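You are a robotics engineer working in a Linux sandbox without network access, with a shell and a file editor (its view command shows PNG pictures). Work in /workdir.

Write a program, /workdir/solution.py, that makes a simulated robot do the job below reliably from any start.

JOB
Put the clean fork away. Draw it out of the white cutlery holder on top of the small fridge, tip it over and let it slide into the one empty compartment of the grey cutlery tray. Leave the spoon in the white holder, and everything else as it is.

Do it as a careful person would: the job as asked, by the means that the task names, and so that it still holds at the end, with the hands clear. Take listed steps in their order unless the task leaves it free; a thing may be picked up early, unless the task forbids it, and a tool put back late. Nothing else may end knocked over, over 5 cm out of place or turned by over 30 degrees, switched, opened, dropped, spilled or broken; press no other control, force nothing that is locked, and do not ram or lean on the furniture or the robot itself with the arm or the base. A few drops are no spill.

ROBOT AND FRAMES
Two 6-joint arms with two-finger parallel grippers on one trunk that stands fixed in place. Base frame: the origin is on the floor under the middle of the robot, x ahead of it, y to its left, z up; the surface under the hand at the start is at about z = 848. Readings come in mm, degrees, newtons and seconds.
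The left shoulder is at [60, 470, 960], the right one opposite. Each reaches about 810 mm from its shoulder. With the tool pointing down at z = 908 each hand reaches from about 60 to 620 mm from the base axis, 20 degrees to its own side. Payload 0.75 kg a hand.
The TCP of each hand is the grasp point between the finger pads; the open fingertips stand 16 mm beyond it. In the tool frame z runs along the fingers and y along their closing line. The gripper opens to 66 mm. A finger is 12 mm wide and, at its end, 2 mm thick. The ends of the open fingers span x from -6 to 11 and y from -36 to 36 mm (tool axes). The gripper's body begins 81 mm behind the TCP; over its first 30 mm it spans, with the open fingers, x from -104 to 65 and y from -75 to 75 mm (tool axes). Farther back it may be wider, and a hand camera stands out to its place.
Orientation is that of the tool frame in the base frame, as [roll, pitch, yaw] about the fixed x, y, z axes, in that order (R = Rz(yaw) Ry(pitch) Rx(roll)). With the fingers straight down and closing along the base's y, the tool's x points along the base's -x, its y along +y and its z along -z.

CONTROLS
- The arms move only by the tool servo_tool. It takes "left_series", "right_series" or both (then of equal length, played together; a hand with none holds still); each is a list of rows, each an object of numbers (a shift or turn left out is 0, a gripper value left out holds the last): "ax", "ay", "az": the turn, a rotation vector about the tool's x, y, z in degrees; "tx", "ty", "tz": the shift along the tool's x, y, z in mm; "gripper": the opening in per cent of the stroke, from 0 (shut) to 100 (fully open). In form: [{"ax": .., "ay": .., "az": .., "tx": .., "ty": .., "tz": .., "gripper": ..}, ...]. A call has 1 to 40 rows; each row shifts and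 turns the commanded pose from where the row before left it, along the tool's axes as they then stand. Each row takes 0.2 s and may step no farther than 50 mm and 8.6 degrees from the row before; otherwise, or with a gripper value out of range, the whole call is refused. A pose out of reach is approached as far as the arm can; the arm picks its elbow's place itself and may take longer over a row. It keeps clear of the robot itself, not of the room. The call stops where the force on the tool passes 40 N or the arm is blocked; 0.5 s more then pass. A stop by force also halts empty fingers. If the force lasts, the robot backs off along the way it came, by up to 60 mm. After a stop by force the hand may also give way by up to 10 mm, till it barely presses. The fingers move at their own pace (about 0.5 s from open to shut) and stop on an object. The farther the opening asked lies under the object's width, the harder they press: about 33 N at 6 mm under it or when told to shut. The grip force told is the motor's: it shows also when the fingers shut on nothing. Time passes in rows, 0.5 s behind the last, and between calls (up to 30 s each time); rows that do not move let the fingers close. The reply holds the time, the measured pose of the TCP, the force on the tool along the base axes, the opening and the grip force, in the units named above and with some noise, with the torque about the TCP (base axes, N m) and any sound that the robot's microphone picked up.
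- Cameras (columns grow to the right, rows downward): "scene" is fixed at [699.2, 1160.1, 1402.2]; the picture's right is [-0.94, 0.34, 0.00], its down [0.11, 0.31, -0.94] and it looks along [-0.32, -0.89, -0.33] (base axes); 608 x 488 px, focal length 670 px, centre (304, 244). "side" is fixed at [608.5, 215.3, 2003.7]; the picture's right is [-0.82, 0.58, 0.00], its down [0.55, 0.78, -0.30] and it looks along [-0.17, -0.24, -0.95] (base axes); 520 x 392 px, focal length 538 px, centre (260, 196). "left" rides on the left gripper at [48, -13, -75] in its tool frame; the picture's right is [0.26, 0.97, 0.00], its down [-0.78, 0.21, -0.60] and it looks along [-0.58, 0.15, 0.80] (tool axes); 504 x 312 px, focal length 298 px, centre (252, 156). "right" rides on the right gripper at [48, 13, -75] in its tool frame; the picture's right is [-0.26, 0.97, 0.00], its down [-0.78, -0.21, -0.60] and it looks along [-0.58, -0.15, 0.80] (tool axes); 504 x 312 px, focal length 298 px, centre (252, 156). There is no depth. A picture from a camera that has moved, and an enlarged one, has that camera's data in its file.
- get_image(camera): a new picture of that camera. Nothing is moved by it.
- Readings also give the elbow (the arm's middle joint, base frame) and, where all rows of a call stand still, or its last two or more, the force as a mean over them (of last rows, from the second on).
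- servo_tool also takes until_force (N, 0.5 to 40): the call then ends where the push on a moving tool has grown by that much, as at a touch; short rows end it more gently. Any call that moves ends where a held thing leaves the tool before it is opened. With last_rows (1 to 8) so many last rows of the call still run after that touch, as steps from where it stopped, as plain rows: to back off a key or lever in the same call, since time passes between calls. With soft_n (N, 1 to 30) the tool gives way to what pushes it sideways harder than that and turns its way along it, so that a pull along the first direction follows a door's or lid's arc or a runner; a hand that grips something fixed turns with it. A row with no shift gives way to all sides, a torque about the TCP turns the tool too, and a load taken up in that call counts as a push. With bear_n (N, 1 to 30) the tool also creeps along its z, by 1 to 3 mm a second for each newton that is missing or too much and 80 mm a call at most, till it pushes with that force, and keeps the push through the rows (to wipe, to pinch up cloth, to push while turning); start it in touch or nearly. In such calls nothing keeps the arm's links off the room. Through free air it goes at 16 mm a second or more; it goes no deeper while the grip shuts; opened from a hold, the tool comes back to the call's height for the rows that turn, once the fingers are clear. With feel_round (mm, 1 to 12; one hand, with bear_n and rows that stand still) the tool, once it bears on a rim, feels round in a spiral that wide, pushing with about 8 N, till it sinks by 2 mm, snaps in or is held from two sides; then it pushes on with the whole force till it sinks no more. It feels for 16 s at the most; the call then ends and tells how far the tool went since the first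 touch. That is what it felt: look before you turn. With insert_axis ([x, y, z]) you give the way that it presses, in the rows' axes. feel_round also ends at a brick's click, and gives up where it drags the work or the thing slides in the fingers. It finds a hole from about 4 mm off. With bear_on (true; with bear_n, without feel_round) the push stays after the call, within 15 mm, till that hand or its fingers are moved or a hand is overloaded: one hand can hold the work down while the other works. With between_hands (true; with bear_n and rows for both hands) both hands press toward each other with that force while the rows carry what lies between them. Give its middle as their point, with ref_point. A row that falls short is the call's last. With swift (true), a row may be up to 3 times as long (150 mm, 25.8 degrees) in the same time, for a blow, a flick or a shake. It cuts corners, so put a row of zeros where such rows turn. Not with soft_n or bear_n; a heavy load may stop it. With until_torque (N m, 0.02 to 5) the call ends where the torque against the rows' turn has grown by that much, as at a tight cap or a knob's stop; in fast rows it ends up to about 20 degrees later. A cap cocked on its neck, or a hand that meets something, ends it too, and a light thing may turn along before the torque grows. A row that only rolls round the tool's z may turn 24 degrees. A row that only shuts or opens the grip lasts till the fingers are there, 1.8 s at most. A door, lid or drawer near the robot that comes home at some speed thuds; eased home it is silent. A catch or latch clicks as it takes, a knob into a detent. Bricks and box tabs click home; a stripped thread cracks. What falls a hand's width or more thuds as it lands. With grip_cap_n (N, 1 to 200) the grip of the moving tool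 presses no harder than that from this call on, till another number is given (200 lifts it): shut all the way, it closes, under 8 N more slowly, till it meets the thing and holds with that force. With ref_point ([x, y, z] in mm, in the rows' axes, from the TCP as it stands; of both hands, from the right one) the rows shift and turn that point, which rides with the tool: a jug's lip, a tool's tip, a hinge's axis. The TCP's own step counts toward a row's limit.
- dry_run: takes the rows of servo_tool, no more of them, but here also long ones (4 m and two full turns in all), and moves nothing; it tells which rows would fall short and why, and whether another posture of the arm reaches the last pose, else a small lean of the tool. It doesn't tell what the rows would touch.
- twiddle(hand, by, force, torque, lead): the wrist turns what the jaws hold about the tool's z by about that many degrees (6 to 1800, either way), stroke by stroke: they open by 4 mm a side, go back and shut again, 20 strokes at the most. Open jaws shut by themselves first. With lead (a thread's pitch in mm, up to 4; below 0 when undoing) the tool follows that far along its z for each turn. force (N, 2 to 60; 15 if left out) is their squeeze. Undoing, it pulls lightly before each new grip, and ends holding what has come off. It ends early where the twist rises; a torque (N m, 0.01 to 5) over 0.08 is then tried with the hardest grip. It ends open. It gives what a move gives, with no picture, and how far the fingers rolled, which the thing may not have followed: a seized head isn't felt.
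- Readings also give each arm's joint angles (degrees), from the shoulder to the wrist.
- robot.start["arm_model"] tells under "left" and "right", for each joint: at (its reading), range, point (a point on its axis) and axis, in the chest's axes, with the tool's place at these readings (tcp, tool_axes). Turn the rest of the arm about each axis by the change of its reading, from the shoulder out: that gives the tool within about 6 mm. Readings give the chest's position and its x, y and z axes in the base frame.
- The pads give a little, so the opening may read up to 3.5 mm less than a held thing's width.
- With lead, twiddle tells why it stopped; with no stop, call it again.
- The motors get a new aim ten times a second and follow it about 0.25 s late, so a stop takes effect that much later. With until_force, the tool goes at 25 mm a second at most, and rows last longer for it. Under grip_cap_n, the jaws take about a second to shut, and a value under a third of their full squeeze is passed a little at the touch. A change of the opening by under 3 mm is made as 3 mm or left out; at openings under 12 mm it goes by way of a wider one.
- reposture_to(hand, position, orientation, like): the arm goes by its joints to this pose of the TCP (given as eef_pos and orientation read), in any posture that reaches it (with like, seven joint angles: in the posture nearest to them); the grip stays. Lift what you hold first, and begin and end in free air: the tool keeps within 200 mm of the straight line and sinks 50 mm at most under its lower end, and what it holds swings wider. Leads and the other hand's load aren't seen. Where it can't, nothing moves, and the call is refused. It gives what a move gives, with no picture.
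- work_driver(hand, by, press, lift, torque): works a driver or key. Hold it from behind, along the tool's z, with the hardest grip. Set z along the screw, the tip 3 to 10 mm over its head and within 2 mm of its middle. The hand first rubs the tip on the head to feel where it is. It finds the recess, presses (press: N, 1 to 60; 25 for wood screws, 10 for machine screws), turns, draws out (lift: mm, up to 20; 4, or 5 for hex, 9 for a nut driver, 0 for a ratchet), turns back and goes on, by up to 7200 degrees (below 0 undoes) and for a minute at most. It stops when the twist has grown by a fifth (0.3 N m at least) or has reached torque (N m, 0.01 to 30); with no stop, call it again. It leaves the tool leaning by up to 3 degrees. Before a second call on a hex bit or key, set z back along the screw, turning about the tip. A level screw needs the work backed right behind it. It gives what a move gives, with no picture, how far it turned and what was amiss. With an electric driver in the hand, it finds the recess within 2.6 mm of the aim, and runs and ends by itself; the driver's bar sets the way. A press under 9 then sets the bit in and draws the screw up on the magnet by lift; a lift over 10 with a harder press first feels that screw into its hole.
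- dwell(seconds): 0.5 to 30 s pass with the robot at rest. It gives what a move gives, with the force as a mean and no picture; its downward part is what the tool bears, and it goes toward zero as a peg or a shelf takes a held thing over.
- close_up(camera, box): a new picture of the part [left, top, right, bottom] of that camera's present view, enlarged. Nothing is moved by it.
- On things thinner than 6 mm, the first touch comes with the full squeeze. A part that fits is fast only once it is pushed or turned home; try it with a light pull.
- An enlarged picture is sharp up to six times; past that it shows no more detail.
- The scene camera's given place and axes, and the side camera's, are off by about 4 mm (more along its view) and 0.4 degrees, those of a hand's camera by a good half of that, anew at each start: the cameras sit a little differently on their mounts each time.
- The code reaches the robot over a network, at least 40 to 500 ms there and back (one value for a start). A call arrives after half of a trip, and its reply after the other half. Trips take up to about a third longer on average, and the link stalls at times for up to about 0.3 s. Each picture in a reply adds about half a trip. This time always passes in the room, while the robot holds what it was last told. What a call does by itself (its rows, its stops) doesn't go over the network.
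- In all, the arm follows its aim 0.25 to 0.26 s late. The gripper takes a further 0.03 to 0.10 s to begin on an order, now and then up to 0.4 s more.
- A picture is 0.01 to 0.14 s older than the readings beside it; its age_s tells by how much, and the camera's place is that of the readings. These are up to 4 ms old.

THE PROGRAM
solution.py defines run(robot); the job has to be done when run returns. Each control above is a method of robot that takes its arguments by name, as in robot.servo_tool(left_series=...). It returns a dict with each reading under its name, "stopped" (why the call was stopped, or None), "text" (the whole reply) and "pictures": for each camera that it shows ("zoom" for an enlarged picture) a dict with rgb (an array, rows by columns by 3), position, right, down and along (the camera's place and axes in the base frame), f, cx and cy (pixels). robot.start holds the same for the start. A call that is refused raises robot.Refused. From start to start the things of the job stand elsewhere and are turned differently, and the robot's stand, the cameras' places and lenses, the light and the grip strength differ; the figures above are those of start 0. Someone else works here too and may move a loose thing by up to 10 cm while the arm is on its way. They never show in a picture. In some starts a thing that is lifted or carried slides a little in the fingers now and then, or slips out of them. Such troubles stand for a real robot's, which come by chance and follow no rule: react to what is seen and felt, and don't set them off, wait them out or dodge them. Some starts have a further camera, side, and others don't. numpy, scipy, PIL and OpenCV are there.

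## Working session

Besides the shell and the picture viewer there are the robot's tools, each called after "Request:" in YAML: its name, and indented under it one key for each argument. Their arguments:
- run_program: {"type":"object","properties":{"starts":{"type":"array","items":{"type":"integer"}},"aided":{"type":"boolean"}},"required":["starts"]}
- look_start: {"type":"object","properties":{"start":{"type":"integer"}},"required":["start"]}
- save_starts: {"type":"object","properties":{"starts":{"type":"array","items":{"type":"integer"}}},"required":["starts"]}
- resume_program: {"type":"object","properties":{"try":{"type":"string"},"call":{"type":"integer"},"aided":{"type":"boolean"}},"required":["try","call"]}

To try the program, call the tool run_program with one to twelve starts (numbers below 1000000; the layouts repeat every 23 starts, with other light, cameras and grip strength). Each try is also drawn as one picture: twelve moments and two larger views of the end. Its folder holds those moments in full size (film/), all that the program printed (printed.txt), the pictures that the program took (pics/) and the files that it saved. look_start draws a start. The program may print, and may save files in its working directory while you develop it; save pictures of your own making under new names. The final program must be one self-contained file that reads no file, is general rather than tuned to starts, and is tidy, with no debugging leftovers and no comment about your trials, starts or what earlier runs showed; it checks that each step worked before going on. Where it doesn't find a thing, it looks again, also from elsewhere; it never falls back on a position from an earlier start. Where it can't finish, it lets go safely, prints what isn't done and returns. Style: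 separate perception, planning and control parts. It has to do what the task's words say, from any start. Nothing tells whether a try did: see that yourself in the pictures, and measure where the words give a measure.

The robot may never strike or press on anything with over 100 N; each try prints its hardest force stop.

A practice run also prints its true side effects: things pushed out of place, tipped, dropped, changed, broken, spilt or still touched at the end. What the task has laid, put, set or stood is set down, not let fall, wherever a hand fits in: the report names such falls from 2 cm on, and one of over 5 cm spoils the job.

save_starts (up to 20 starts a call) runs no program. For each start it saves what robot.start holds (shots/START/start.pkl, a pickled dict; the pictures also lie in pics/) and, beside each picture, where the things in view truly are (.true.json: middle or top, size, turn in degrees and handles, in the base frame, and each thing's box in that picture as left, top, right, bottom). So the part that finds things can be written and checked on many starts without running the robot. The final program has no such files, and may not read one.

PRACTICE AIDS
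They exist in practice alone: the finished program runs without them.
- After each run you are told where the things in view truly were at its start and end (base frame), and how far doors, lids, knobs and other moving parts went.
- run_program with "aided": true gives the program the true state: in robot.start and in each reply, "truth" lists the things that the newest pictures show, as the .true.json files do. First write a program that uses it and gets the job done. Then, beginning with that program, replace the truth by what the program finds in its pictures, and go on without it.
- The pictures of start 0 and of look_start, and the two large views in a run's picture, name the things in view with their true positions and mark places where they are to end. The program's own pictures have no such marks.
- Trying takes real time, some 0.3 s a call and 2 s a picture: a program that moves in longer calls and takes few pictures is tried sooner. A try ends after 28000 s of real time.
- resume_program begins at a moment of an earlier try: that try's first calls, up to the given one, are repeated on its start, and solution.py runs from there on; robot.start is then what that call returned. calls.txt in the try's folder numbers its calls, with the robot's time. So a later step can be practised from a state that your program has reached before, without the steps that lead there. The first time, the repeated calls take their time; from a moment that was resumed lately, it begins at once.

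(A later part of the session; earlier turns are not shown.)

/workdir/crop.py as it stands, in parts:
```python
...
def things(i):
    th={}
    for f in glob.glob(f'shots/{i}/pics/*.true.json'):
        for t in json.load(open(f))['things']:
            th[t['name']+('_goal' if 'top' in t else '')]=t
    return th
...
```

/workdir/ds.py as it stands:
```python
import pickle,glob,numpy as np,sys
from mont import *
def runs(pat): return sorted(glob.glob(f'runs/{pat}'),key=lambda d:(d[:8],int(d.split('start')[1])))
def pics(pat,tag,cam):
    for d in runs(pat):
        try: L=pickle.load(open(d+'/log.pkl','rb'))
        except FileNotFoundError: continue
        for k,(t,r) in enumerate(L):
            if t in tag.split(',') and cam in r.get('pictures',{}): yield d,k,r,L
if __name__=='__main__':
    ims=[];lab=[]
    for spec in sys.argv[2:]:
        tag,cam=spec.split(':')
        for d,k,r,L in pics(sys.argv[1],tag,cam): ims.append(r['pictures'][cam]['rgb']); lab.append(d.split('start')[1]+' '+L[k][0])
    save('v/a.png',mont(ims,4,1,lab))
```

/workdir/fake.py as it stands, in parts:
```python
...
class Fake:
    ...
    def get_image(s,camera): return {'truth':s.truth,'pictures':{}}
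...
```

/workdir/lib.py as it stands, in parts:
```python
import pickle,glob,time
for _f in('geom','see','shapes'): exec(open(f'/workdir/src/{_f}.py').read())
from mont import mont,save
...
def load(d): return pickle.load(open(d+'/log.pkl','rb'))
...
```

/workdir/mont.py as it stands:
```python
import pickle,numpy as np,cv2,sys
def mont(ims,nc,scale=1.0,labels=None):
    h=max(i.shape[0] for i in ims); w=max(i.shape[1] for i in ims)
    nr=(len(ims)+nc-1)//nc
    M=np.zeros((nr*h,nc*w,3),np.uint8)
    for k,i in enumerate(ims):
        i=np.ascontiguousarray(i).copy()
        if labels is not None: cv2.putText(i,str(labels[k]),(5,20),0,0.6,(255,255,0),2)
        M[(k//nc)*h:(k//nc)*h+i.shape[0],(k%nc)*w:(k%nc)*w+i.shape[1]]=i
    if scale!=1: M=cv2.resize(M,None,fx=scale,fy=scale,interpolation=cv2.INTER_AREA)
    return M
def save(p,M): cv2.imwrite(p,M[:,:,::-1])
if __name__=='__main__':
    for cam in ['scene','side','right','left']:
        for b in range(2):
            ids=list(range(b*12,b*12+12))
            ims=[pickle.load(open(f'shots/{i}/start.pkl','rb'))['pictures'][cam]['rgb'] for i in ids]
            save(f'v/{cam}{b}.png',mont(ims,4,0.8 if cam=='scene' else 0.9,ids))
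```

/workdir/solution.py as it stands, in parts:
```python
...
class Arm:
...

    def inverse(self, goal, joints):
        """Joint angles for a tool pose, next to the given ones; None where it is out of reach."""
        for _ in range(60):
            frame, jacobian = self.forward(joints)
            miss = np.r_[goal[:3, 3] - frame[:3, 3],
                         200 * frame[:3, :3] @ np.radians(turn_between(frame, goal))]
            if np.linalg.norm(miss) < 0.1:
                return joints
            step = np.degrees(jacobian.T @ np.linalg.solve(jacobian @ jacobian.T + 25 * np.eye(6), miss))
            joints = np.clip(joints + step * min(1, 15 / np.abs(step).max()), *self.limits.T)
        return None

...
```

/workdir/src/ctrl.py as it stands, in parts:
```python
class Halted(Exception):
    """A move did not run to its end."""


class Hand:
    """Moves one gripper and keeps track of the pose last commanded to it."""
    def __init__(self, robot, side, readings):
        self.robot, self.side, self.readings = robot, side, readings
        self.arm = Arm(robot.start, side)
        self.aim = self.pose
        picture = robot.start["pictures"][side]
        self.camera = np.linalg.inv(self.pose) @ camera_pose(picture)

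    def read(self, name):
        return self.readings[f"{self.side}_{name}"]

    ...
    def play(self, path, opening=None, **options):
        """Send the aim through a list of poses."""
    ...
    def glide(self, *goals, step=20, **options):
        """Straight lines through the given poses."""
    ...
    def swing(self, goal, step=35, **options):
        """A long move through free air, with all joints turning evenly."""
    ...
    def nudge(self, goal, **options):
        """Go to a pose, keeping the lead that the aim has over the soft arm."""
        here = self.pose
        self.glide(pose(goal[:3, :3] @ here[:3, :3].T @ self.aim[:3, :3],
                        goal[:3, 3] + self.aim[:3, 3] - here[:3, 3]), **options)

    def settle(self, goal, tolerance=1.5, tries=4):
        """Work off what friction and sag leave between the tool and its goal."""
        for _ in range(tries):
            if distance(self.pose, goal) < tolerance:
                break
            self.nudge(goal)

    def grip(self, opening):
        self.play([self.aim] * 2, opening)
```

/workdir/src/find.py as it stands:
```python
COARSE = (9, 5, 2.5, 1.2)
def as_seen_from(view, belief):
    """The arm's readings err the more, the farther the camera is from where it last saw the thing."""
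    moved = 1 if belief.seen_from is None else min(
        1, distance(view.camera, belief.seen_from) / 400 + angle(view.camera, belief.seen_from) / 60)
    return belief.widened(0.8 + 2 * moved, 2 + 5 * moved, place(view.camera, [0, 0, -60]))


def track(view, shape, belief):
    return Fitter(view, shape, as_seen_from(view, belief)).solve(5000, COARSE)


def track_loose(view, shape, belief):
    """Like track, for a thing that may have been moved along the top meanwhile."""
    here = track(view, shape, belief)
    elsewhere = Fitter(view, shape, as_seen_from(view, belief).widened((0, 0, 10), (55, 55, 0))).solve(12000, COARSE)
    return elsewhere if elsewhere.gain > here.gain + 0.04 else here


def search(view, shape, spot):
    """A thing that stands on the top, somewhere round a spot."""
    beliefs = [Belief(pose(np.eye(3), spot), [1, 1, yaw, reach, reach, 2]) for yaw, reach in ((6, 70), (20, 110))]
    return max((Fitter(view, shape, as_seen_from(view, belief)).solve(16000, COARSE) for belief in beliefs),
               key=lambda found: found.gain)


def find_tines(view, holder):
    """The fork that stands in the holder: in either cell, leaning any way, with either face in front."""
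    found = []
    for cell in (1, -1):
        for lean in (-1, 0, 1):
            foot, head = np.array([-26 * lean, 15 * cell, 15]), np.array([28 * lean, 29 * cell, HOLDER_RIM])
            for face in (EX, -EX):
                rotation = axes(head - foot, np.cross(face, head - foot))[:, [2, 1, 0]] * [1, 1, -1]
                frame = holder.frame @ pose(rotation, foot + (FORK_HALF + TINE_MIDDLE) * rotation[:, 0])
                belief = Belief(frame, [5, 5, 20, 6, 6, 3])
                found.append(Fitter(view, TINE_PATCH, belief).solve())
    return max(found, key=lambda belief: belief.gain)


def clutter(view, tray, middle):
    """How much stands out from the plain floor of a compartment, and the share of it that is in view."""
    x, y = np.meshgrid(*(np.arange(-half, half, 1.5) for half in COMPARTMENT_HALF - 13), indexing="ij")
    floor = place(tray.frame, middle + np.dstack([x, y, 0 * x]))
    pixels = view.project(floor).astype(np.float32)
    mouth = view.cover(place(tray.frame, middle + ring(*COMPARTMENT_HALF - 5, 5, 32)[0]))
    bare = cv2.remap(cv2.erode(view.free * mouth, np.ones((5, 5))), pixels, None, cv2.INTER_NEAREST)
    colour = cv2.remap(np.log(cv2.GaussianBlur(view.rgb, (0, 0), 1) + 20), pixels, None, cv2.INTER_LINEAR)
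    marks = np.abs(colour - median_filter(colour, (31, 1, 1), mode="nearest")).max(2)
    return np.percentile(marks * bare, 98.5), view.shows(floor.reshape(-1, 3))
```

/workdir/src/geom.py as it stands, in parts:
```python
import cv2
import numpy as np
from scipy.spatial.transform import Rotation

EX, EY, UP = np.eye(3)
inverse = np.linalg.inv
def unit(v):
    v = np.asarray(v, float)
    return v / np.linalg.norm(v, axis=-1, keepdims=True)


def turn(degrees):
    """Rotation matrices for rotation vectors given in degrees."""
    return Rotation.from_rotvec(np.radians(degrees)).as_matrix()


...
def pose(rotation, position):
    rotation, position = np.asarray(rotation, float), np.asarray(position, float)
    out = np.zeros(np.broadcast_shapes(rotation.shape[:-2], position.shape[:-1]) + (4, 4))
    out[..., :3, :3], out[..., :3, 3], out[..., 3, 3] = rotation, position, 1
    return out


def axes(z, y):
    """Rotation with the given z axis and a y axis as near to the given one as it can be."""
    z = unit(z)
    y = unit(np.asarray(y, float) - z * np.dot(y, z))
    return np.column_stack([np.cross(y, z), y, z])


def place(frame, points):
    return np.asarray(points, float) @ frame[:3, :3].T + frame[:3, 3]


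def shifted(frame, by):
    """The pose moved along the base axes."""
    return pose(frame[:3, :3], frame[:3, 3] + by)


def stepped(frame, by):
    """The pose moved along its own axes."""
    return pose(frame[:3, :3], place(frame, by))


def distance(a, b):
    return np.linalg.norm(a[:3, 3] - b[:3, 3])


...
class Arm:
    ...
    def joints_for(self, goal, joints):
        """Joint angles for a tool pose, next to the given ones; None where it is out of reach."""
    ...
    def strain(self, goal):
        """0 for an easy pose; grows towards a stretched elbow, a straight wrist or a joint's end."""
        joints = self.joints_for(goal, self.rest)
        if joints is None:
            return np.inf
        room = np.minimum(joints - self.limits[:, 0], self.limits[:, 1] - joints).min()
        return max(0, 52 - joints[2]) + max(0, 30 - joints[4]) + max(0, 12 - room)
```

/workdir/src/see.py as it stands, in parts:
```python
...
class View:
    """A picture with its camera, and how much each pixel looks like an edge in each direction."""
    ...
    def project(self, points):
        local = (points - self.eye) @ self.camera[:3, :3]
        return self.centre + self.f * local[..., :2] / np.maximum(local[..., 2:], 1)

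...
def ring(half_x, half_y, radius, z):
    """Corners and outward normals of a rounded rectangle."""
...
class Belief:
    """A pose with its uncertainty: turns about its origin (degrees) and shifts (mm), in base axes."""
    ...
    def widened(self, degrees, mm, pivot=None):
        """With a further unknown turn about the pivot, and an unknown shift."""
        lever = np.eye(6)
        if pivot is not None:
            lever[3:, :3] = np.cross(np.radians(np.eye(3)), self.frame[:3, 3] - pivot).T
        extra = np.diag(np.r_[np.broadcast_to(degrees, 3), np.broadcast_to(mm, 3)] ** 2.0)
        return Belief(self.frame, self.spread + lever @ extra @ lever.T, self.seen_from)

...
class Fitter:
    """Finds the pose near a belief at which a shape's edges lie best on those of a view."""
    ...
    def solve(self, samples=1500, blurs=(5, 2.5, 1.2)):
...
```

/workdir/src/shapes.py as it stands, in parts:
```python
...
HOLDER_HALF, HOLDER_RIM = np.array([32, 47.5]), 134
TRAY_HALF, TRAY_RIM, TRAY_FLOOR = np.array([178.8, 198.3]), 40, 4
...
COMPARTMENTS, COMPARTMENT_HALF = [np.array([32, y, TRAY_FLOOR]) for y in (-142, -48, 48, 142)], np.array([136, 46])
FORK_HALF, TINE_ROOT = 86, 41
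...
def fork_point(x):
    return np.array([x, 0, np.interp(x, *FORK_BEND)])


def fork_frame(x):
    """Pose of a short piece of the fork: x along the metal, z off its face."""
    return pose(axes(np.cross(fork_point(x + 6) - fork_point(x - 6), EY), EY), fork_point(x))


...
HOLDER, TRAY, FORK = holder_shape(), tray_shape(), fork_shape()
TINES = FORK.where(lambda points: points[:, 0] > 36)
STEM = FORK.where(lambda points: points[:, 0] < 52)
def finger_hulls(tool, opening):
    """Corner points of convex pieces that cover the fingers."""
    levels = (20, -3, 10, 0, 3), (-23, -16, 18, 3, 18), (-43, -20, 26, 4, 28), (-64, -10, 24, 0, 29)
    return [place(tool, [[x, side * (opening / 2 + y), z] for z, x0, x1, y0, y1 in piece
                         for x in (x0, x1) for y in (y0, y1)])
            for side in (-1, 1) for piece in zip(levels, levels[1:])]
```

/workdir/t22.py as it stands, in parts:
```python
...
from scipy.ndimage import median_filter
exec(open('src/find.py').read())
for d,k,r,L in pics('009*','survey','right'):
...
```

```bash
cd /workdir; python3 - <<'E'
s=open('src/find.py').read()
a=s.index('def find_tines'); b=s.index('def clutter')
s=s[:a]+'''def find_tines(view, holder):
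    """The fork that stands in the holder: in either cell, leaning any way, with either face in front."""
    found = []
    for cell, (lean, face), flip in product((1, -1), ((-1, EX), (0, EY), (1, EX)), (1, -1)):
        foot, head = np.array([-28 * lean, 14 * cell, 19]), np.array([22 * lean, 30 * cell, HOLDER_RIM])
        frame = holder.frame @ fork_pose(foot + FORK_HALF * unit(head - foot), head - foot, flip * face)
        belief = Belief(frame, np.ones(6)).widened((5, 5, 15), (6, 6, 3), place(holder.frame, head))
        found.append(Fitter(view, TINES, belief).solve(2500, COARSE))
    return max(found, key=lambda belief: belief.gain)


'''+s[b:]
s=s.replace("COMPARTMENT_HALF - 13","COMPARTMENT_HALF - (22, 12)")
open('src/find.py','w').write(s)
s=open('src/shapes.py').read()
s=s.replace('''def fork_frame(x):''','''def fork_pose(middle, along, face):
    across = np.cross(face, along)
    return pose(axes(np.cross(along, across), across), middle)


def fork_piece(x):''').replace("return pose(axes(np.cross(fork_point(x + 6) - fork_point(x - 6), EY), EY), fork_point(x))","return fork_pose(fork_point(x), fork_point(x + 6) - fork_point(x - 6), UP)")
open('src/shapes.py','w').write(s)
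s=open('src/geom.py').read()
s=s.replace('''import cv2
import numpy as np
''','''from itertools import product

import cv2
import numpy as np
from scipy.ndimage import median_filter
''').replace('''def distance(a, b):''','''def swivelled(frame, degrees, pivot):
    """The pose turned about a point, by a rotation vector in base axes."""
    return pose(turn(degrees), pivot) @ shifted(frame, -np.asarray(pivot, float))


def distance(a, b):''')
open('src/geom.py','w').write(s)
s=open('src/ctrl.py').read()
s=s.replace('''    def grip(self, opening):
        self.play([self.aim] * 2, opening)
''','''    def grip(self, opening):
        self.play([self.aim] * 2, opening)

    def look(self):
        picture = self.robot.get_image(camera=self.side)["pictures"][self.side]
        return View(picture, finger_hulls(self.pose, self.read("opening")))

    def look_closely(self, view, points):
        """An enlarged picture of the part of the present view that holds the points."""
        pixels, size = view.project(points), view.grey.shape[::-1]
        low = np.clip(pixels.min(0), 0, np.subtract(size, 40))
        high = np.clip(pixels.max(0), low + 40, size)
        box = np.r_[low, high].astype(int).tolist()
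        picture = self.robot.close_up(camera=self.side, box=box)["pictures"]["zoom"]
        return View(picture, finger_hulls(self.pose, self.read("opening")))
''').replace('''class Halted(Exception):
    """A move did not run to its end."""
''','''class Setback(Exception):
    """A step did not work out."""


class Halted(Setback):
    """A move did not run to its end."""
''').replace("np.linalg.inv(","inverse(")
open('src/ctrl.py','w').write(s)
s=open('src/see.py').read().replace("np.linalg.inv(","inverse(")
open('src/see.py','w').write(s)
E
cat > src/plan.py <<'E'
STROKE = 66
TOP = 850                       # height of the fridge's top
TINE_GRIP, HANDLE_GRIP = 66, -45  # where along the fork the hands take it
HANDLE_SLANT = 26               # degrees by which the tines point away from the right hand
MEETING = pose(axes((0, -1, -0.05), -EX), (480, 0, 1195))


def facing_down(pitch, yaw):
    """Fingers down, raised forward by pitch and turned to the left by yaw."""
    return turn(yaw * UP) @ turn(-pitch * EY) @ axes(-UP, EY)


def viewpoint(hand, target, rotation, reach, row=-0.19):
    """Tool pose from which the hand's camera sees the target between the open fingers."""
    return pose(rotation, np.asarray(target, float) - rotation @ place(hand.camera, reach * unit([0, row, 1])))


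def easiest(hand, poses):
    return min(poses, key=hand.arm.strain)


def tine_grasp(hand, fork):
    """The left hand comes from its own side and from a little above, to shut on the faces of the tines."""
    piece = fork @ fork_piece(TINE_GRIP)
    closing = -piece[:3, 2] * np.sign(piece[0, 2])
    rise = closing[2] / max(0.5, -closing[0])
    return easiest(hand, [pose(axes((ahead, -0.95, -0.3), (-1, 0, rise)), piece[:3, 3] + EX)
                          for ahead in (0.08, 0.16, 0.24, 0.32)])


def pinched(tool, fork, station):
    """Pose of the fork in the tool's frame once the pads have shut on its faces."""
    piece = inverse(tool) @ fork @ fork_piece(station)
    face = EY * np.sign(piece[1, 2])
    along = piece[:3, 0] * [1, 0, 1]
    return fork_pose(piece[:3, 3] * [1, 0, 1], along, face) @ inverse(fork_piece(station))


def drawing_path(grasp):
    """Up along the leaning fork, then straight up till its end is clear of the rim."""
    clear = pose(axes((grasp[0, 2] + 0.15, -0.93, -0.18), (-1, 0, grasp[2, 1])), grasp[:3, 3] + [-25, 6, 205])
    return shifted(grasp, [-8, 3, 45]), clear


def handle_grasp(fork):
    """The right hand comes from the side opposite the left one, to shut on the faces of the handle."""
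    piece = fork @ fork_piece(HANDLE_GRIP)
    closing = -piece[:3, 2] * np.sign(piece[0, 2])
    square = axes(np.cross(closing, piece[:3, 0]), closing)
    return stepped(pose(square @ turn(-HANDLE_SLANT * EY), piece[:3, 3]), [-1, 0, -4])


def laying_pose(hand, held, tray, middle):
    """The fork lies along the compartment, tines a little down, with the fingertips just over its floor."""
    along = tray[:3, :3] @ turn(5 * EY) @ EX
    across = unit(np.cross(held[:3, 0], -UP))
    options = []
    for roll in (0, 6, 12, 18, 24):
        wanted = axes(along, turn(roll * along) @ tray[:3, 1])
        rotation = wanted @ axes(held[:3, 0], EY).T
        tool = pose(rotation, place(tray, middle - 20 * EX) - rotation @ held[:3, 3])
        tips = place(inverse(tray) @ tool, [[x, y, 18] for x in (-6, 11) for y in (-3, 3)])
        options.append(shifted(tool, (TRAY_FLOOR + 4 - tips[:, 2].min()) * tray[:3, 2]))
    return easiest(hand, options)
E
cat > src/job.py <<'E'
class Job:
    def __init__(self, robot):
        self.readings = dict(robot.start)
        self.left, self.right = (Hand(robot, side, self.readings) for side in ("left", "right"))
        self.holder = self.tray = self.goal = None

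    def find_tray(self):
        hand = self.right
        for y in (-200, -80, -320):
            spot = (580, y, TOP)
            hand.swing(viewpoint(hand, spot, facing_down(15, 15), 500), opening=STROKE)
            tray = search(hand.look(), TRAY, spot)
            if tray.match < 0.3:
                continue
            for offset in (0, -70, 70):
                hand.glide(viewpoint(hand, place(tray.frame, [32, offset, 20]), facing_down(-8, 15), 540, 0.15))
                view = hand.look()
                tray = track_loose(view, TRAY, tray)
                marks, shown = np.transpose([clutter(view, tray, middle) for middle in COMPARTMENTS])
                NOTE('clutter', marks.round(2), shown.round(2))
                if tray.match > 0.35 and shown[np.argmin(marks)] > 0.9 and marks.min() < 0.15:
                    self.tray, self.goal = tray, COMPARTMENTS[np.argmin(marks)]
                    return
        raise Setback("no empty compartment was found")

    def find_fork_in_holder(self):
        hand = self.left
        for x, y in ((580, 80), (560, 200), (560, -30)):
            hand.swing(viewpoint(hand, (x, y, TOP + 80), facing_down(25, -35), 420), opening=STROKE)
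            holder = search(hand.look(), HOLDER, (x, y, TOP))
            if holder.gain < 0.15:
                continue
            hand.glide(viewpoint(hand, place(holder.frame, [0, 0, HOLDER_RIM]), facing_down(25, -35), 260))
            view = hand.look()
            holder = track_loose(view, HOLDER, holder)
            if holder.gain < 0.28:
                continue
            self.holder = holder
            top = place(holder.frame, list(product((-50, 50), (-60, 60), (HOLDER_RIM - 5, HOLDER_RIM + 55))))
            fork = find_tines(hand.look_closely(view, top), holder)
            if fork.match > 0.2:
                return inverse(holder.frame) @ fork.frame
        raise Setback("the fork was not found in the holder")

    def draw_out(self, standing):
        hand = self.left

        def planned():
            return tine_grasp(hand, self.holder.frame @ standing)

        def look():
            before = self.holder
            self.holder = track(hand.look(), HOLDER, before)
            if self.holder.match < 0.24:
                raise Setback("the holder is no longer where it was")

        hand.swing(shifted(stepped(planned(), [0, 0, -110]), 45 * UP))
        look()
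        for back, tolerance in ((110, 5), (45, 3), (0, 2)):
            goal = stepped(planned(), [0, 0, -back])
            hand.nudge(goal, step=12)
            hand.settle(goal, tolerance)
            look()
        for _ in range(2):
            if distance(hand.pose, planned()) > 3:
                hand.settle(planned())
                look()
        grasp = hand.pose
        held = pinched(grasp, self.holder.frame @ standing, TINE_GRIP)
        NOTE('held', held[:3, 3].round(), held[:3, 0].round(2), place(inverse(grasp), planned()[:3, 3]).round(1))
        hand.grip(0)
        NOTE('opening', hand.read("opening"))
        if hand.read("opening") < 1:
            raise Setback("the fingers missed the tines")
        loosened, clear = drawing_path(grasp)
        hand.nudge(loosened, step=10)
        view = hand.look()
        stays = Fitter(view, HOLDER, as_seen_from(view, self.holder)).solve()
        rides = Fitter(view, HOLDER, Belief(hand.pose @ inverse(grasp) @ self.holder.frame, [4, 4, 4, 5, 5, 3])).solve()
        NOTE('stays/rides', stays.gain, rides.gain)
        hand.glide(clear, step=15)
        return held

    def hand_over(self, held):
        giver, taker = self.left, self.right
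        giver.glide(MEETING)
        giver.settle(MEETING, 5, 2)
        fork = Belief(giver.pose @ held, np.ones(6)).widened((14, 4, 4), 10, giver.pose[:3, 3])
        middle = place(fork.frame, fork_point(-15))
        taker.swing(viewpoint(taker, middle, turn(-45 * UP) @ turn(-15 * EX) @ axes(EY, -EX), 210, -0.05))
        view = taker.look()
        fork = Fitter(view, STEM, as_seen_from(view, fork)).solve(16000, COARSE)
        if fork.match < 0.2:
            raise Setback("the fork does not show in the left hand")
        for offset, tolerance in (((20, 35, -70), 6), ((0, 15, -35), 3), ((0, 0, 0), 2)):
            goal = stepped(handle_grasp(fork.frame), offset)
            taker.nudge(goal, step=15)
            taker.settle(goal, tolerance)
            fork = track(taker.look(), STEM, fork)
        for _ in range(2):
            if distance(taker.pose, handle_grasp(fork.frame)) > 3:
                taker.settle(handle_grasp(fork.frame))
                fork = track(taker.look(), STEM, fork)
        held = pinched(taker.pose, fork.frame, HANDLE_GRIP)
        NOTE('held', held[:3, 3].round(), held[:3, 0].round(2), place(inverse(taker.pose), handle_grasp(fork.frame)[:3, 3]).round(1))
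        taker.grip(0)
        NOTE('opening', taker.read("opening"))
        if taker.read("opening") < 0.3:
            raise Setback("the fingers missed the handle")
        giver.grip(45)
        giver.nudge(stepped(giver.pose, [0, 0, -70]))
        giver.glide(shifted(giver.aim, [-60, 150, 20]), step=35, opening=STROKE)
        return held

    def lay_down(self, held):
        hand = self.right

        def planned():
            return laying_pose(hand, held, self.tray.frame, self.goal)

        def check():
            view = hand.look()
            found = Fitter(view, STEM, Belief(hand.pose @ held, np.ones(6)).widened(6, 3, hand.pose[:3, 3])).solve()
            now = inverse(hand.pose) @ found.frame
            NOTE('inhand', found.match, now[:3, 3].round(), now[:3, 0].round(2), hand.read("opening"))
            return view

        check()
        hand.glide(shifted(hand.aim, -50 * EY))
        hand.swing(shifted(planned(), [-150, -15, 195]), step=25)
        self.tray = track_loose(check(), TRAY, self.tray)
        hand.glide(shifted(planned(), [-80, 0, 105]))
        self.tray = track_loose(check(), TRAY, self.tray)
        goal = shifted(planned(), 55 * UP)
        hand.nudge(goal)
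        hand.settle(goal, 2)
        self.tray = track(check(), TRAY, self.tray)
        hand.nudge(planned(), step=8)
        hand.settle(planned(), 2)
        check()
        hand.grip(24)
        hand.glide(stepped(hand.aim, [0, 0, -120]))

    def inspect(self):
        hand = self.right
        hand.glide(viewpoint(hand, place(self.tray.frame, self.goal), facing_down(15, 15), 330, -0.1), opening=STROKE)
        view = hand.look()
        self.tray = track_loose(view, TRAY, self.tray)
        hand.look_closely(view, place(self.tray.frame, self.goal + ring(*COMPARTMENT_HALF, 5, 0)[0]))


def run(robot):
    job = Job(robot)
    try:
        job.find_tray()
        held = job.draw_out(job.find_fork_in_holder())
        job.lay_down(job.hand_over(held))
        job.inspect()
    except Setback as setback:
        print("Not done:", setback)
        AFTER(job)
E
cat > src/dev.py <<'E'
import pickle, time, sys, traceback
LOG=[]; TXT=[]; ROBOT=[]
def _tag():
    f=sys._getframe(2); names=[]
    while f:
        if isinstance(f.f_locals.get('self'),Job) and f.f_code.co_name in Job.__dict__: return f.f_code.co_name+':%d'%f.f_lineno
        f=f.f_back
    return ''
def NOTE(*a):
    TXT.append('   # '+' '.join('%.2f'%x if isinstance(x,(float,np.floating)) else str(x) for x in a))
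def AFTER(job):
    r=ROBOT[0]; r.dwell(seconds=1.5)
    for c in('scene','side','left','right'):
        try: r.get_image(camera=c)
        except r.Refused: pass
class Logged:
    def __init__(s,robot):
        s.r=robot; s.start={k:v for k,v in robot.start.items() if k!='truth'}; s.Refused=robot.Refused; LOG.append(('start',robot.start)); s.last=robot.start; s.n=0
    def __getattr__(s,name):
        def f(**k):
            tag=_tag(); r=getattr(s.r,name)(**k); s.n+=1; r['n']=s.n
            if 'left_eef_pos' in r:
                s.last=r; h='left' if 'left_series' in k else 'right'
                TXT.append(f"{s.n} T{r['time']:.0f} {tag} {h} {np.round(r[h+'_eef_pos']).astype(int)} op {r[h+'_opening']} F {np.round(r[h+'_wrist_force']).astype(int)}")
                odd=[l for l in r['text'].split('\n') if any(w in l for w in('sound','heard','stop','Stop','short','reach'))]
                if r.get('stopped') or odd: TXT.append(f"  !! {r.get('stopped')} {odd}"); print(f'{s.n} {tag} !!',r.get('stopped'),str(odd)[:160])
            else:
                r['readings']={k:v for k,v in s.last.items() if k not in('pictures','truth','text','arm_model')}
                TXT.append(f"{s.n} {tag} {name} "+str([(t['name'][-6:],[int(v) for v in t['centre']],int(t['yaw']),t['tilt']) for t in r.get('truth') or [] if t['name'] in('fork','cutlery holder','cutlery tray') and 'centre' in t]))
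            LOG.append((tag,r)); return {k:v for k,v in r.items() if k!='truth'}
        return f
_solve=Fitter.solve
def _logged_solve(s,*a,**k):
    b=_solve(s,*a,**k); name=[n for n,v in globals().items() if v is s.shape]; name=name[0] if name else '?'
    LOG.append(('fit',dict(shape=name,prior=s.belief.frame,spread=s.belief.spread,frame=b.frame,post=b.spread,match=b.match,gain=b.gain,camera=s.view.camera,f=s.view.f)))
    TXT.append('      fit %s m %.2f g %.2f d %s r %s'%(name,b.match,b.gain,np.round(b.frame[:3,3]-s.belief.frame[:3,3]).astype(int),np.round(np.degrees(Rotation.from_matrix(b.frame[:3,:3]@s.belief.frame[:3,:3].T).as_rotvec())).astype(int)))
    return b
Fitter.solve=_logged_solve
_run=run
def run(robot):
    ROBOT.append(Logged(robot))
    try: _run(ROBOT[0])
    finally:
        pickle.dump(LOG,open('log.pkl','wb')); open('trace.txt','w').write('\n'.join(TXT)+'\n')
E
cat > build.sh <<'E'
cd /workdir; cat src/geom.py src/see.py src/shapes.py src/find.py src/plan.py src/ctrl.py src/job.py src/dev.py > solution.py
E
sed -i "s/for _f in('geom','see','shapes')/for _f in('geom','see','shapes','find','plan')/" lib.py
sh build.sh; cat > t23.py <<'E'
from lib import *
exec(open('src/ctrl.py').read())
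class R: pass
for i in (0,5,8,11,3):
    rb=R(); rb.start=pickle.load(open(f'shots/{i}/start.pkl','rb')); L,Rt=(Hand(rb,s,rb.start) for s in('left','right'))
    from crop import things
    h=np.array([*things(i)['cutlery holder']['centre'][:2],850]); tray=pose(np.eye(3),h-[0,280,0])
    fork=fork_pose(h+(-6,26,97),(-.4,.14,.9),(.9,0,.4)); G=tine_grasp(L,fork); held=pinched(G,fork,TINE_GRIP); F=MEETING@held; Q=handle_grasp(F); h2=pinched(Q,F,HANDLE_GRIP); T=laying_pose(Rt,h2,tray,COMPARTMENTS[2])
    mid=place(F,fork_point(-15))
    P=dict(tray2=(Rt,viewpoint(Rt,place(tray,[32,0,20]),facing_down(-8,15),540,.15)),hold2=(L,viewpoint(L,h+[0,0,134],facing_down(25,-35),260)),G110=(L,stepped(G,[0,0,-110])),G=(L,G),clear=(L,drawing_path(G)[1]),obl=(Rt,viewpoint(Rt,mid,turn(-45*UP)@turn(-15*EX)@axes(EY,-EX),210,-.05)),Qa=(Rt,stepped(Q,(20,35,-70))),Q=(Rt,Q),high=(Rt,shifted(T,[-150,-15,195])),T=(Rt,T),end=(Rt,viewpoint(Rt,place(tray,COMPARTMENTS[2]),facing_down(15,15),330,-.1)))
    print(i,h,'F',F[:3,3],F[:3,0].round(2).tolist(),'laid',(T@h2)[:3,3]-tray[:3,3],(T@h2)[:3,0].round(2).tolist())
    for k,(H,X) in P.items():
        if i in(0,8) or H.arm.strain(X)>0: print('  ',k,X[:3,3],'z',X[:3,2].round(2).tolist(),'y',X[:3,1].round(2).tolist(),H.arm.joints_for(X,H.arm.rest),'%.0f'%H.arm.strain(X))
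E
python3 t23.py
```

```text
0 [536. 110. 850.] F [ 494.7  -25.3 1136. ] [-0.19, 0.39, 0.9] laid [12.  48.  20.8] [1.0, 0.0, -0.09]
   tray2 [ 279.1 -159.6 1218.1] z [-0.13, -0.04, -0.99] y [-0.26, 0.97, 0.0] None inf
   hold2 [ 426.   166.6 1102.3] z [0.35, -0.24, -0.91] y [0.57, 0.82, 0.0] [40.7  6.5 77.3 -2.5 71.3  5.9] 0
   G110 [ 493.5  249.8 1038.8] z [0.08, -0.95, -0.3] y [-0.97, -0.01, -0.23] [ 4.2 17.6 97.9 77.7 74.7 53.5] 0
   G [ 502.3  145.3 1005.8] z [0.08, -0.95, -0.3] y [-0.97, -0.01, -0.23] [17.6 25.3 92.6 83.9 62.5 53. ] 0
   clear [ 477.3  151.3 1210.8] z [0.24, -0.95, -0.18] y [-0.95, -0.18, -0.26] [19.1  6.2 84.6 77.9 57.5 80.2] 0
   obl [ 409.   -98.7 1086.1] z [0.68, 0.68, -0.26] y [-0.71, 0.71, 0.0] [  47.9   -3.   117.6 -163.8    9.9  164.7] 22
   Qa [ 472.8 -117.3 1068.9] z [-0.05, 1.0, 0.05] y [-0.99, -0.05, -0.11] [  19.9   26.3   92.1  100.6   76.5 -126.5] 0
   Q [ 501.7  -46.8 1095.9] z [-0.05, 1.0, 0.05] y [-0.99, -0.05, -0.11] [  26.3   34.2   72.9   99.9   68.6 -115.9] 0
   high [ 352.7 -135.3 1073.8] z [0.36, -0.03, -0.93] y [0.07, 1.0, -0.01] [ 57.    9.1  78.2 -18.5  82.7  61.5] 0
   T [ 502.7 -120.3  878.8] z [0.36, -0.03, -0.93] y [0.07, 1.0, -0.01] [ 43.8  37.5  71.2 -18.4  58.4  55.4] 0
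   end [ 399.9 -135.7 1025.2] z [0.25, 0.07, -0.97] y [-0.26, 0.97, 0.0] [47.9 14.5 78.7 -8.4 74.2 34.3] 0
5 [645.  60. 850.] F [ 494.7  -26.1 1136.4] [-0.19, 0.4, 0.9] laid [12.  48.  20.6] [1.0, -0.0, -0.09]
   tray2 [ 387.8 -209.7 1217.8] z [-0.13, -0.04, -0.99] y [-0.26, 0.97, 0.0] None inf
   hold2 [ 535.1  116.1 1102.7] z [0.35, -0.24, -0.91] y [0.57, 0.82, 0.0] [37.  40.4 23.1 -0.8 91.6  1.7] 29
   clear [ 586.3  101.3 1210.8] z [0.31, -0.93, -0.18] y [-0.92, -0.25, -0.3] [21.4 30.9 47.6 68.3 54.5 94.3] 4
   obl [ 408.9  -99.9 1086.8] z [0.68, 0.68, -0.26] y [-0.71, 0.71, 0.0] [  47.7   -3.2  117.7 -164.5    9.8  165.4] 23Traceback (most recent call last):
  File "/workdir/t23.py", line 7, in <module>
    h=np.array([*things(i)['cutlery holder']['centre'][:2],850]); tray=pose(np.eye(3),h-[0,280,0])
                 ~~~~~~~~~^^^^^^^^^^^^^^^^^^
KeyError: 'cutlery holder'
```

```bash
cd /workdir; cat > t24.py <<'E'
from lib import *
exec(open('src/ctrl.py').read())
class R: pass
rb=R(); rb.start=pickle.load(open(f'shots/0/start.pkl','rb')); L,Rt=(Hand(rb,s,rb.start) for s in('left','right'))
HS=[np.array([x,y,850.]) for x,y in((515,10),(515,147),(650,10),(650,147),(450,60),(720,60),(600,-70))]
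pic=rb.start['pictures']['right']
for pitch,reach,row in product((0,8,15),(460,520),(0,.15)):
    st=[]
    for h in HS:
        tray=pose(np.eye(3),h-[0,280,0]); X=viewpoint(Rt,place(tray,[32,0,20]),facing_down(pitch,15),reach,row); st.append(Rt.arm.strain(X))
        if h is HS[0]: X0=X
    C=X@Rt.camera; v=View(dict(pic,position=C[:3,3],along=C[:3,2],down=C[:3,1]),finger_hulls(X,66))
    print('tray',pitch,reach,row,X0[:3,3],np.round(st),[round(clutter(v,Belief(tray,np.ones(6)),c)[1].item(),2) for c in COMPARTMENTS])
for pitch,yaw,reach in product((25,35,45),(-35,),(260,)):
    print('hold',pitch,yaw,np.round([L.arm.strain(viewpoint(L,h+[0,0,134],facing_down(pitch,yaw),reach)) for h in HS]),viewpoint(L,HS[0]+[0,0,134],facing_down(pitch,yaw),reach)[:3,3]-HS[0])
for yaw,pitch in product((25,32,40),(0,15,30)):
    X=viewpoint(Rt,(497,-31,1123),turn(-yaw*UP)@turn(-pitch*EX)@axes(EY,-EX),210,-.05); print('obl',yaw,pitch,X[:3,3],Rt.arm.joints_for(X,Rt.arm.rest),Rt.arm.strain(X))
print(Rt.arm.limits)
E
python3 t24.py
```

```text
tray 0 460 0 [ 322.4 -271.2 1164.5] [ 0. 18. 37. inf  0. inf  0.] [0.62, 1.0, 1.0, 0.85]
tray 0 460 0.15 [ 270.6 -271.2 1119.7] [ 0.  0.  0. 32.  0. 37.  0.] [0.56, 1.0, 1.0, 0.97]
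tray 0 520 0 [ 286.6 -271.4 1212.7] [ 6. inf inf inf  6. inf  8.] [0.78, 1.0, 1.0, 0.95]
tray 0 520 0.15 [ 228.1 -271.4 1162.1] [ 0.  0.  0. inf  0. 39.  0.] [0.77, 1.0, 1.0, 1.0]
tray 8 460 0 [ 284.8 -281.2 1131.4] [ 0.  0.  0. 15.  0. 18.  0.] [0.58, 1.0, 1.0, 0.84]
tray 8 460 0.15 [ 239.5 -279.5 1080.1] [0 0 0 0 0 0 0] [0.54, 1.0, 1.0, 0.97]
tray 8 520 0 [ 242.9 -283.1 1174.3] [ 0.  0.  0. 22.  0. 19.  0.] [0.73, 1.0, 1.0, 0.95]
tray 8 520 0.15 [ 191.7 -281.2 1116.3] [0 0 0 0 0 0 0] [0.75, 1.0, 1.0, 1.0]
tray 15 460 0 [ 255.9 -289.  1098.2] [0 0 0 0 0 0 0] [0.53, 1.0, 1.0, 0.84]
tray 15 460 0.15 [ 216.9 -285.6 1042. ] [0 0 0 0 0 0 0] [0.52, 1.0, 1.0, 0.97]
tray 15 520 0 [ 209.2 -292.1 1135.8] [0 0 0 0 0 0 0] [0.68, 1.0, 1.0, 0.95]
tray 15 520 0.15 [ 165.2 -288.3 1072.3] [0 0 0 0 0 0 0] [0.74, 1.0, 1.0, 1.0]
hold 25 -35 [ 0.  0. inf  0.  0. inf inf] [-110.    56.6  252.3]
hold 35 -35 [ 0.  0.  1.  0.  0. 17. 15.] [-125.3   67.3  229.2]
hold 45 -35 [0 0 0 0 0 0 0] [-137.1   75.5  203.3]
obl 25 0 [ 439.4 -114.1 1058. ] [  30.6    9.6  119.1  132.4   49.9 -144.9] 0
obl 25 15 [ 433.8 -126.3 1086. ] [  30.     0.7  113.2   98.5   34.1 -110.6] 0
obl 25 30 [ 431.3 -131.5 1116.6] [ 31.4  -1.3  99.9  51.1  38.1 -62.7] 0
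obl 32 0 [ 429.7 -106.5 1058. ] [ 36.4   7.2 122.5 -31.9 -44.4  23.9] 74.3558460725478
obl 32 15 [ 422.6 -117.9 1086. ] [  35.9   -2.2  116.6  110.3   22.8 -117.9] 7.202105229177047
obl 32 30 [ 419.6 -122.7 1116.6] [ 36.8  -4.  103.   40.3  28.9 -47.7] 1.086758453944256
obl 40 0 [ 419.9  -96.4 1058. ] None inf
obl 40 15 [ 411.2 -106.7 1086. ] [ 43.5  -3.6 118.3 -33.8 -11.4  31.5] 41.386572860678925
obl 40 30 [ 407.6 -111.1 1116.6] [ 43.8  -5.4 104.5  14.7  21.7 -16.9] 8.298631834375847
[[-175.  175.]
 [-104.   70.]
 [   2.  178.]
 [-175.  175.]
 [-105.  126.]
 [-175.  175.]]
```

```bash
cd /workdir; python3 - <<'E'
s=open('src/job.py').read()
s=s.replace("for offset in (0, -70, 70):","for offset in (-45, -110, 30):").replace("facing_down(-8, 15), 540, 0.15))","facing_down(8, 15), 520, 0.15))")
s=s.replace('''            hand.glide(viewpoint(hand, place(holder.frame, [0, 0, HOLDER_RIM]), facing_down(25, -35), 260))
''','''            rim = place(holder.frame, [0, 0, HOLDER_RIM])
            hand.glide(easiest(hand, [viewpoint(hand, rim, facing_down(pitch, -35), 270) for pitch in (30, 38, 46)]))
''').replace("turn(-45 * UP) @ turn(-15 * EX)","turn(-25 * UP) @ turn(-15 * EX)")
open('src/job.py','w').write(s)
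s=open('src/plan.py').read()
s=s.replace("axes((0, -1, -0.05), -EX)","axes((0.15, -1, -0.05), -EX)").replace("    across = unit(np.cross(held[:3, 0], -UP))\n","")
open('src/plan.py','w').write(s)
s=open('t23.py').read()
s=s.replace("h=np.array([*things(i)['cutlery holder']['centre'][:2],850])","h=np.array([*{0:(536,110),5:(645,60),8:(650,111),11:(600,10),3:(610,147)}[i],850])").replace("[32,0,20]),facing_down(-8,15),540","[32,-45,20]),facing_down(8,15),520").replace("facing_down(25,-35),260","facing_down(38,-35),270").replace("turn(-45*UP)","turn(-25*UP)").replace("i in(0,8)","i in(8,)")
open('t23.py','w').write(s)
E
sh build.sh; python3 t23.py
```

```text
0 [536 110 850] F [ 498.7  -22.8 1136.2] [-0.25, 0.35, 0.9] laid [12.  48.  20.8] [1.0, -0.0, -0.09]
5 [645  60 850] F [ 498.9  -23.6 1136.6] [-0.25, 0.37, 0.9] laid [12.  48.  20.6] [1.0, 0.0, -0.09]
   clear [ 586.3  101.3 1210.8] z [0.31, -0.93, -0.18] y [-0.92, -0.25, -0.3] [21.4 30.9 47.6 68.3 54.5 94.3] 4
8 [650 111 850] F [ 498.7  -22.8 1136.2] [-0.25, 0.35, 0.9] laid [12.  48.  19.7] [1.0, 0.0, -0.09]
   tray2 [ 326.3 -225.8 1115.8] z [0.13, 0.04, -0.99] y [-0.26, 0.97, 0.0] [44.7 -3.5 83.8 -3.9 92.8 29.3] 0
   hold2 [ 511.7  186.2 1074.9] z [0.5, -0.35, -0.79] y [0.57, 0.82, 0.0] [31.3 10.1 82.3  3.  49.7 -4.9] 0
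   G110 [ 607.5  250.8 1038.8] z [0.08, -0.95, -0.3] y [-0.97, -0.01, -0.23] [ 3.2 39.7 60.7 74.  79.4 68.2] 0
   G [ 616.3  146.3 1005.8] z [0.08, -0.95, -0.3] y [-0.97, -0.01, -0.23] [13.9 47.5 52.6 75.1 69.3 71.4] 0
   clear [ 591.3  152.3 1210.8] z [0.24, -0.95, -0.18] y [-0.95, -0.18, -0.26] [14.7 31.5 46.5 72.1 65.1 93.1] 6
   obl [ 443.2 -122.8 1085.9] z [0.41, 0.88, -0.26] y [-0.91, 0.42, 0.0] [  29.7    2.4  111.1   97.8   34.2 -109.8] 0
   Qa [ 491.2 -117.  1068.9] z [-0.2, 0.98, 0.05] y [-0.97, -0.19, -0.12] [  18.5   34.5   77.8   95.    84.6 -119.5] 0
   Q [ 509.1  -43.  1096.1] z [-0.2, 0.98, 0.05] y [-0.97, -0.19, -0.12] [  25.3   42.3   58.2   95.1   77.  -108.3] 0
   high [ 466.7 -136.1 1073.1] z [0.36, 0.34, -0.87] y [0.1, 0.91, 0.4] [38.6 13.4 75.   2.5 62.  48.3] 0
   T [ 616.7 -121.1  878.1] z [0.36, 0.34, -0.87] y [0.1, 0.91, 0.4] [30.1 49.1 52.4  8.3 49.7 36.7] 0
   end [ 513.6 -135.2 1024.9] z [0.25, 0.07, -0.97] y [-0.26, 0.97, 0.0] [38.5 34.5 46.9 -5.9 84.8 23.3] 5
11 [600  10 850] F [ 498.7  -22.8 1136.2] [-0.25, 0.35, 0.9] laid [12.  48.  20.8] [1.0, -0.0, -0.09]
   clear [ 541.3   51.3 1210.8] z [0.24, -0.95, -0.18] y [-0.95, -0.18, -0.26] [27.7 28.4 51.6 68.2 52.4 95.8] 0
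3 [610 147 850] F [ 498.7  -22.8 1136.2] [-0.25, 0.35, 0.9] laid [12.  48.  20.2] [1.0, -0.0, -0.09]
   end [ 473.6  -98.1 1025. ] z [0.25, 0.07, -0.97] y [-0.26, 0.97, 0.0] [44.6 33.  49.6 -7.4 84.4 29.4] 2
```

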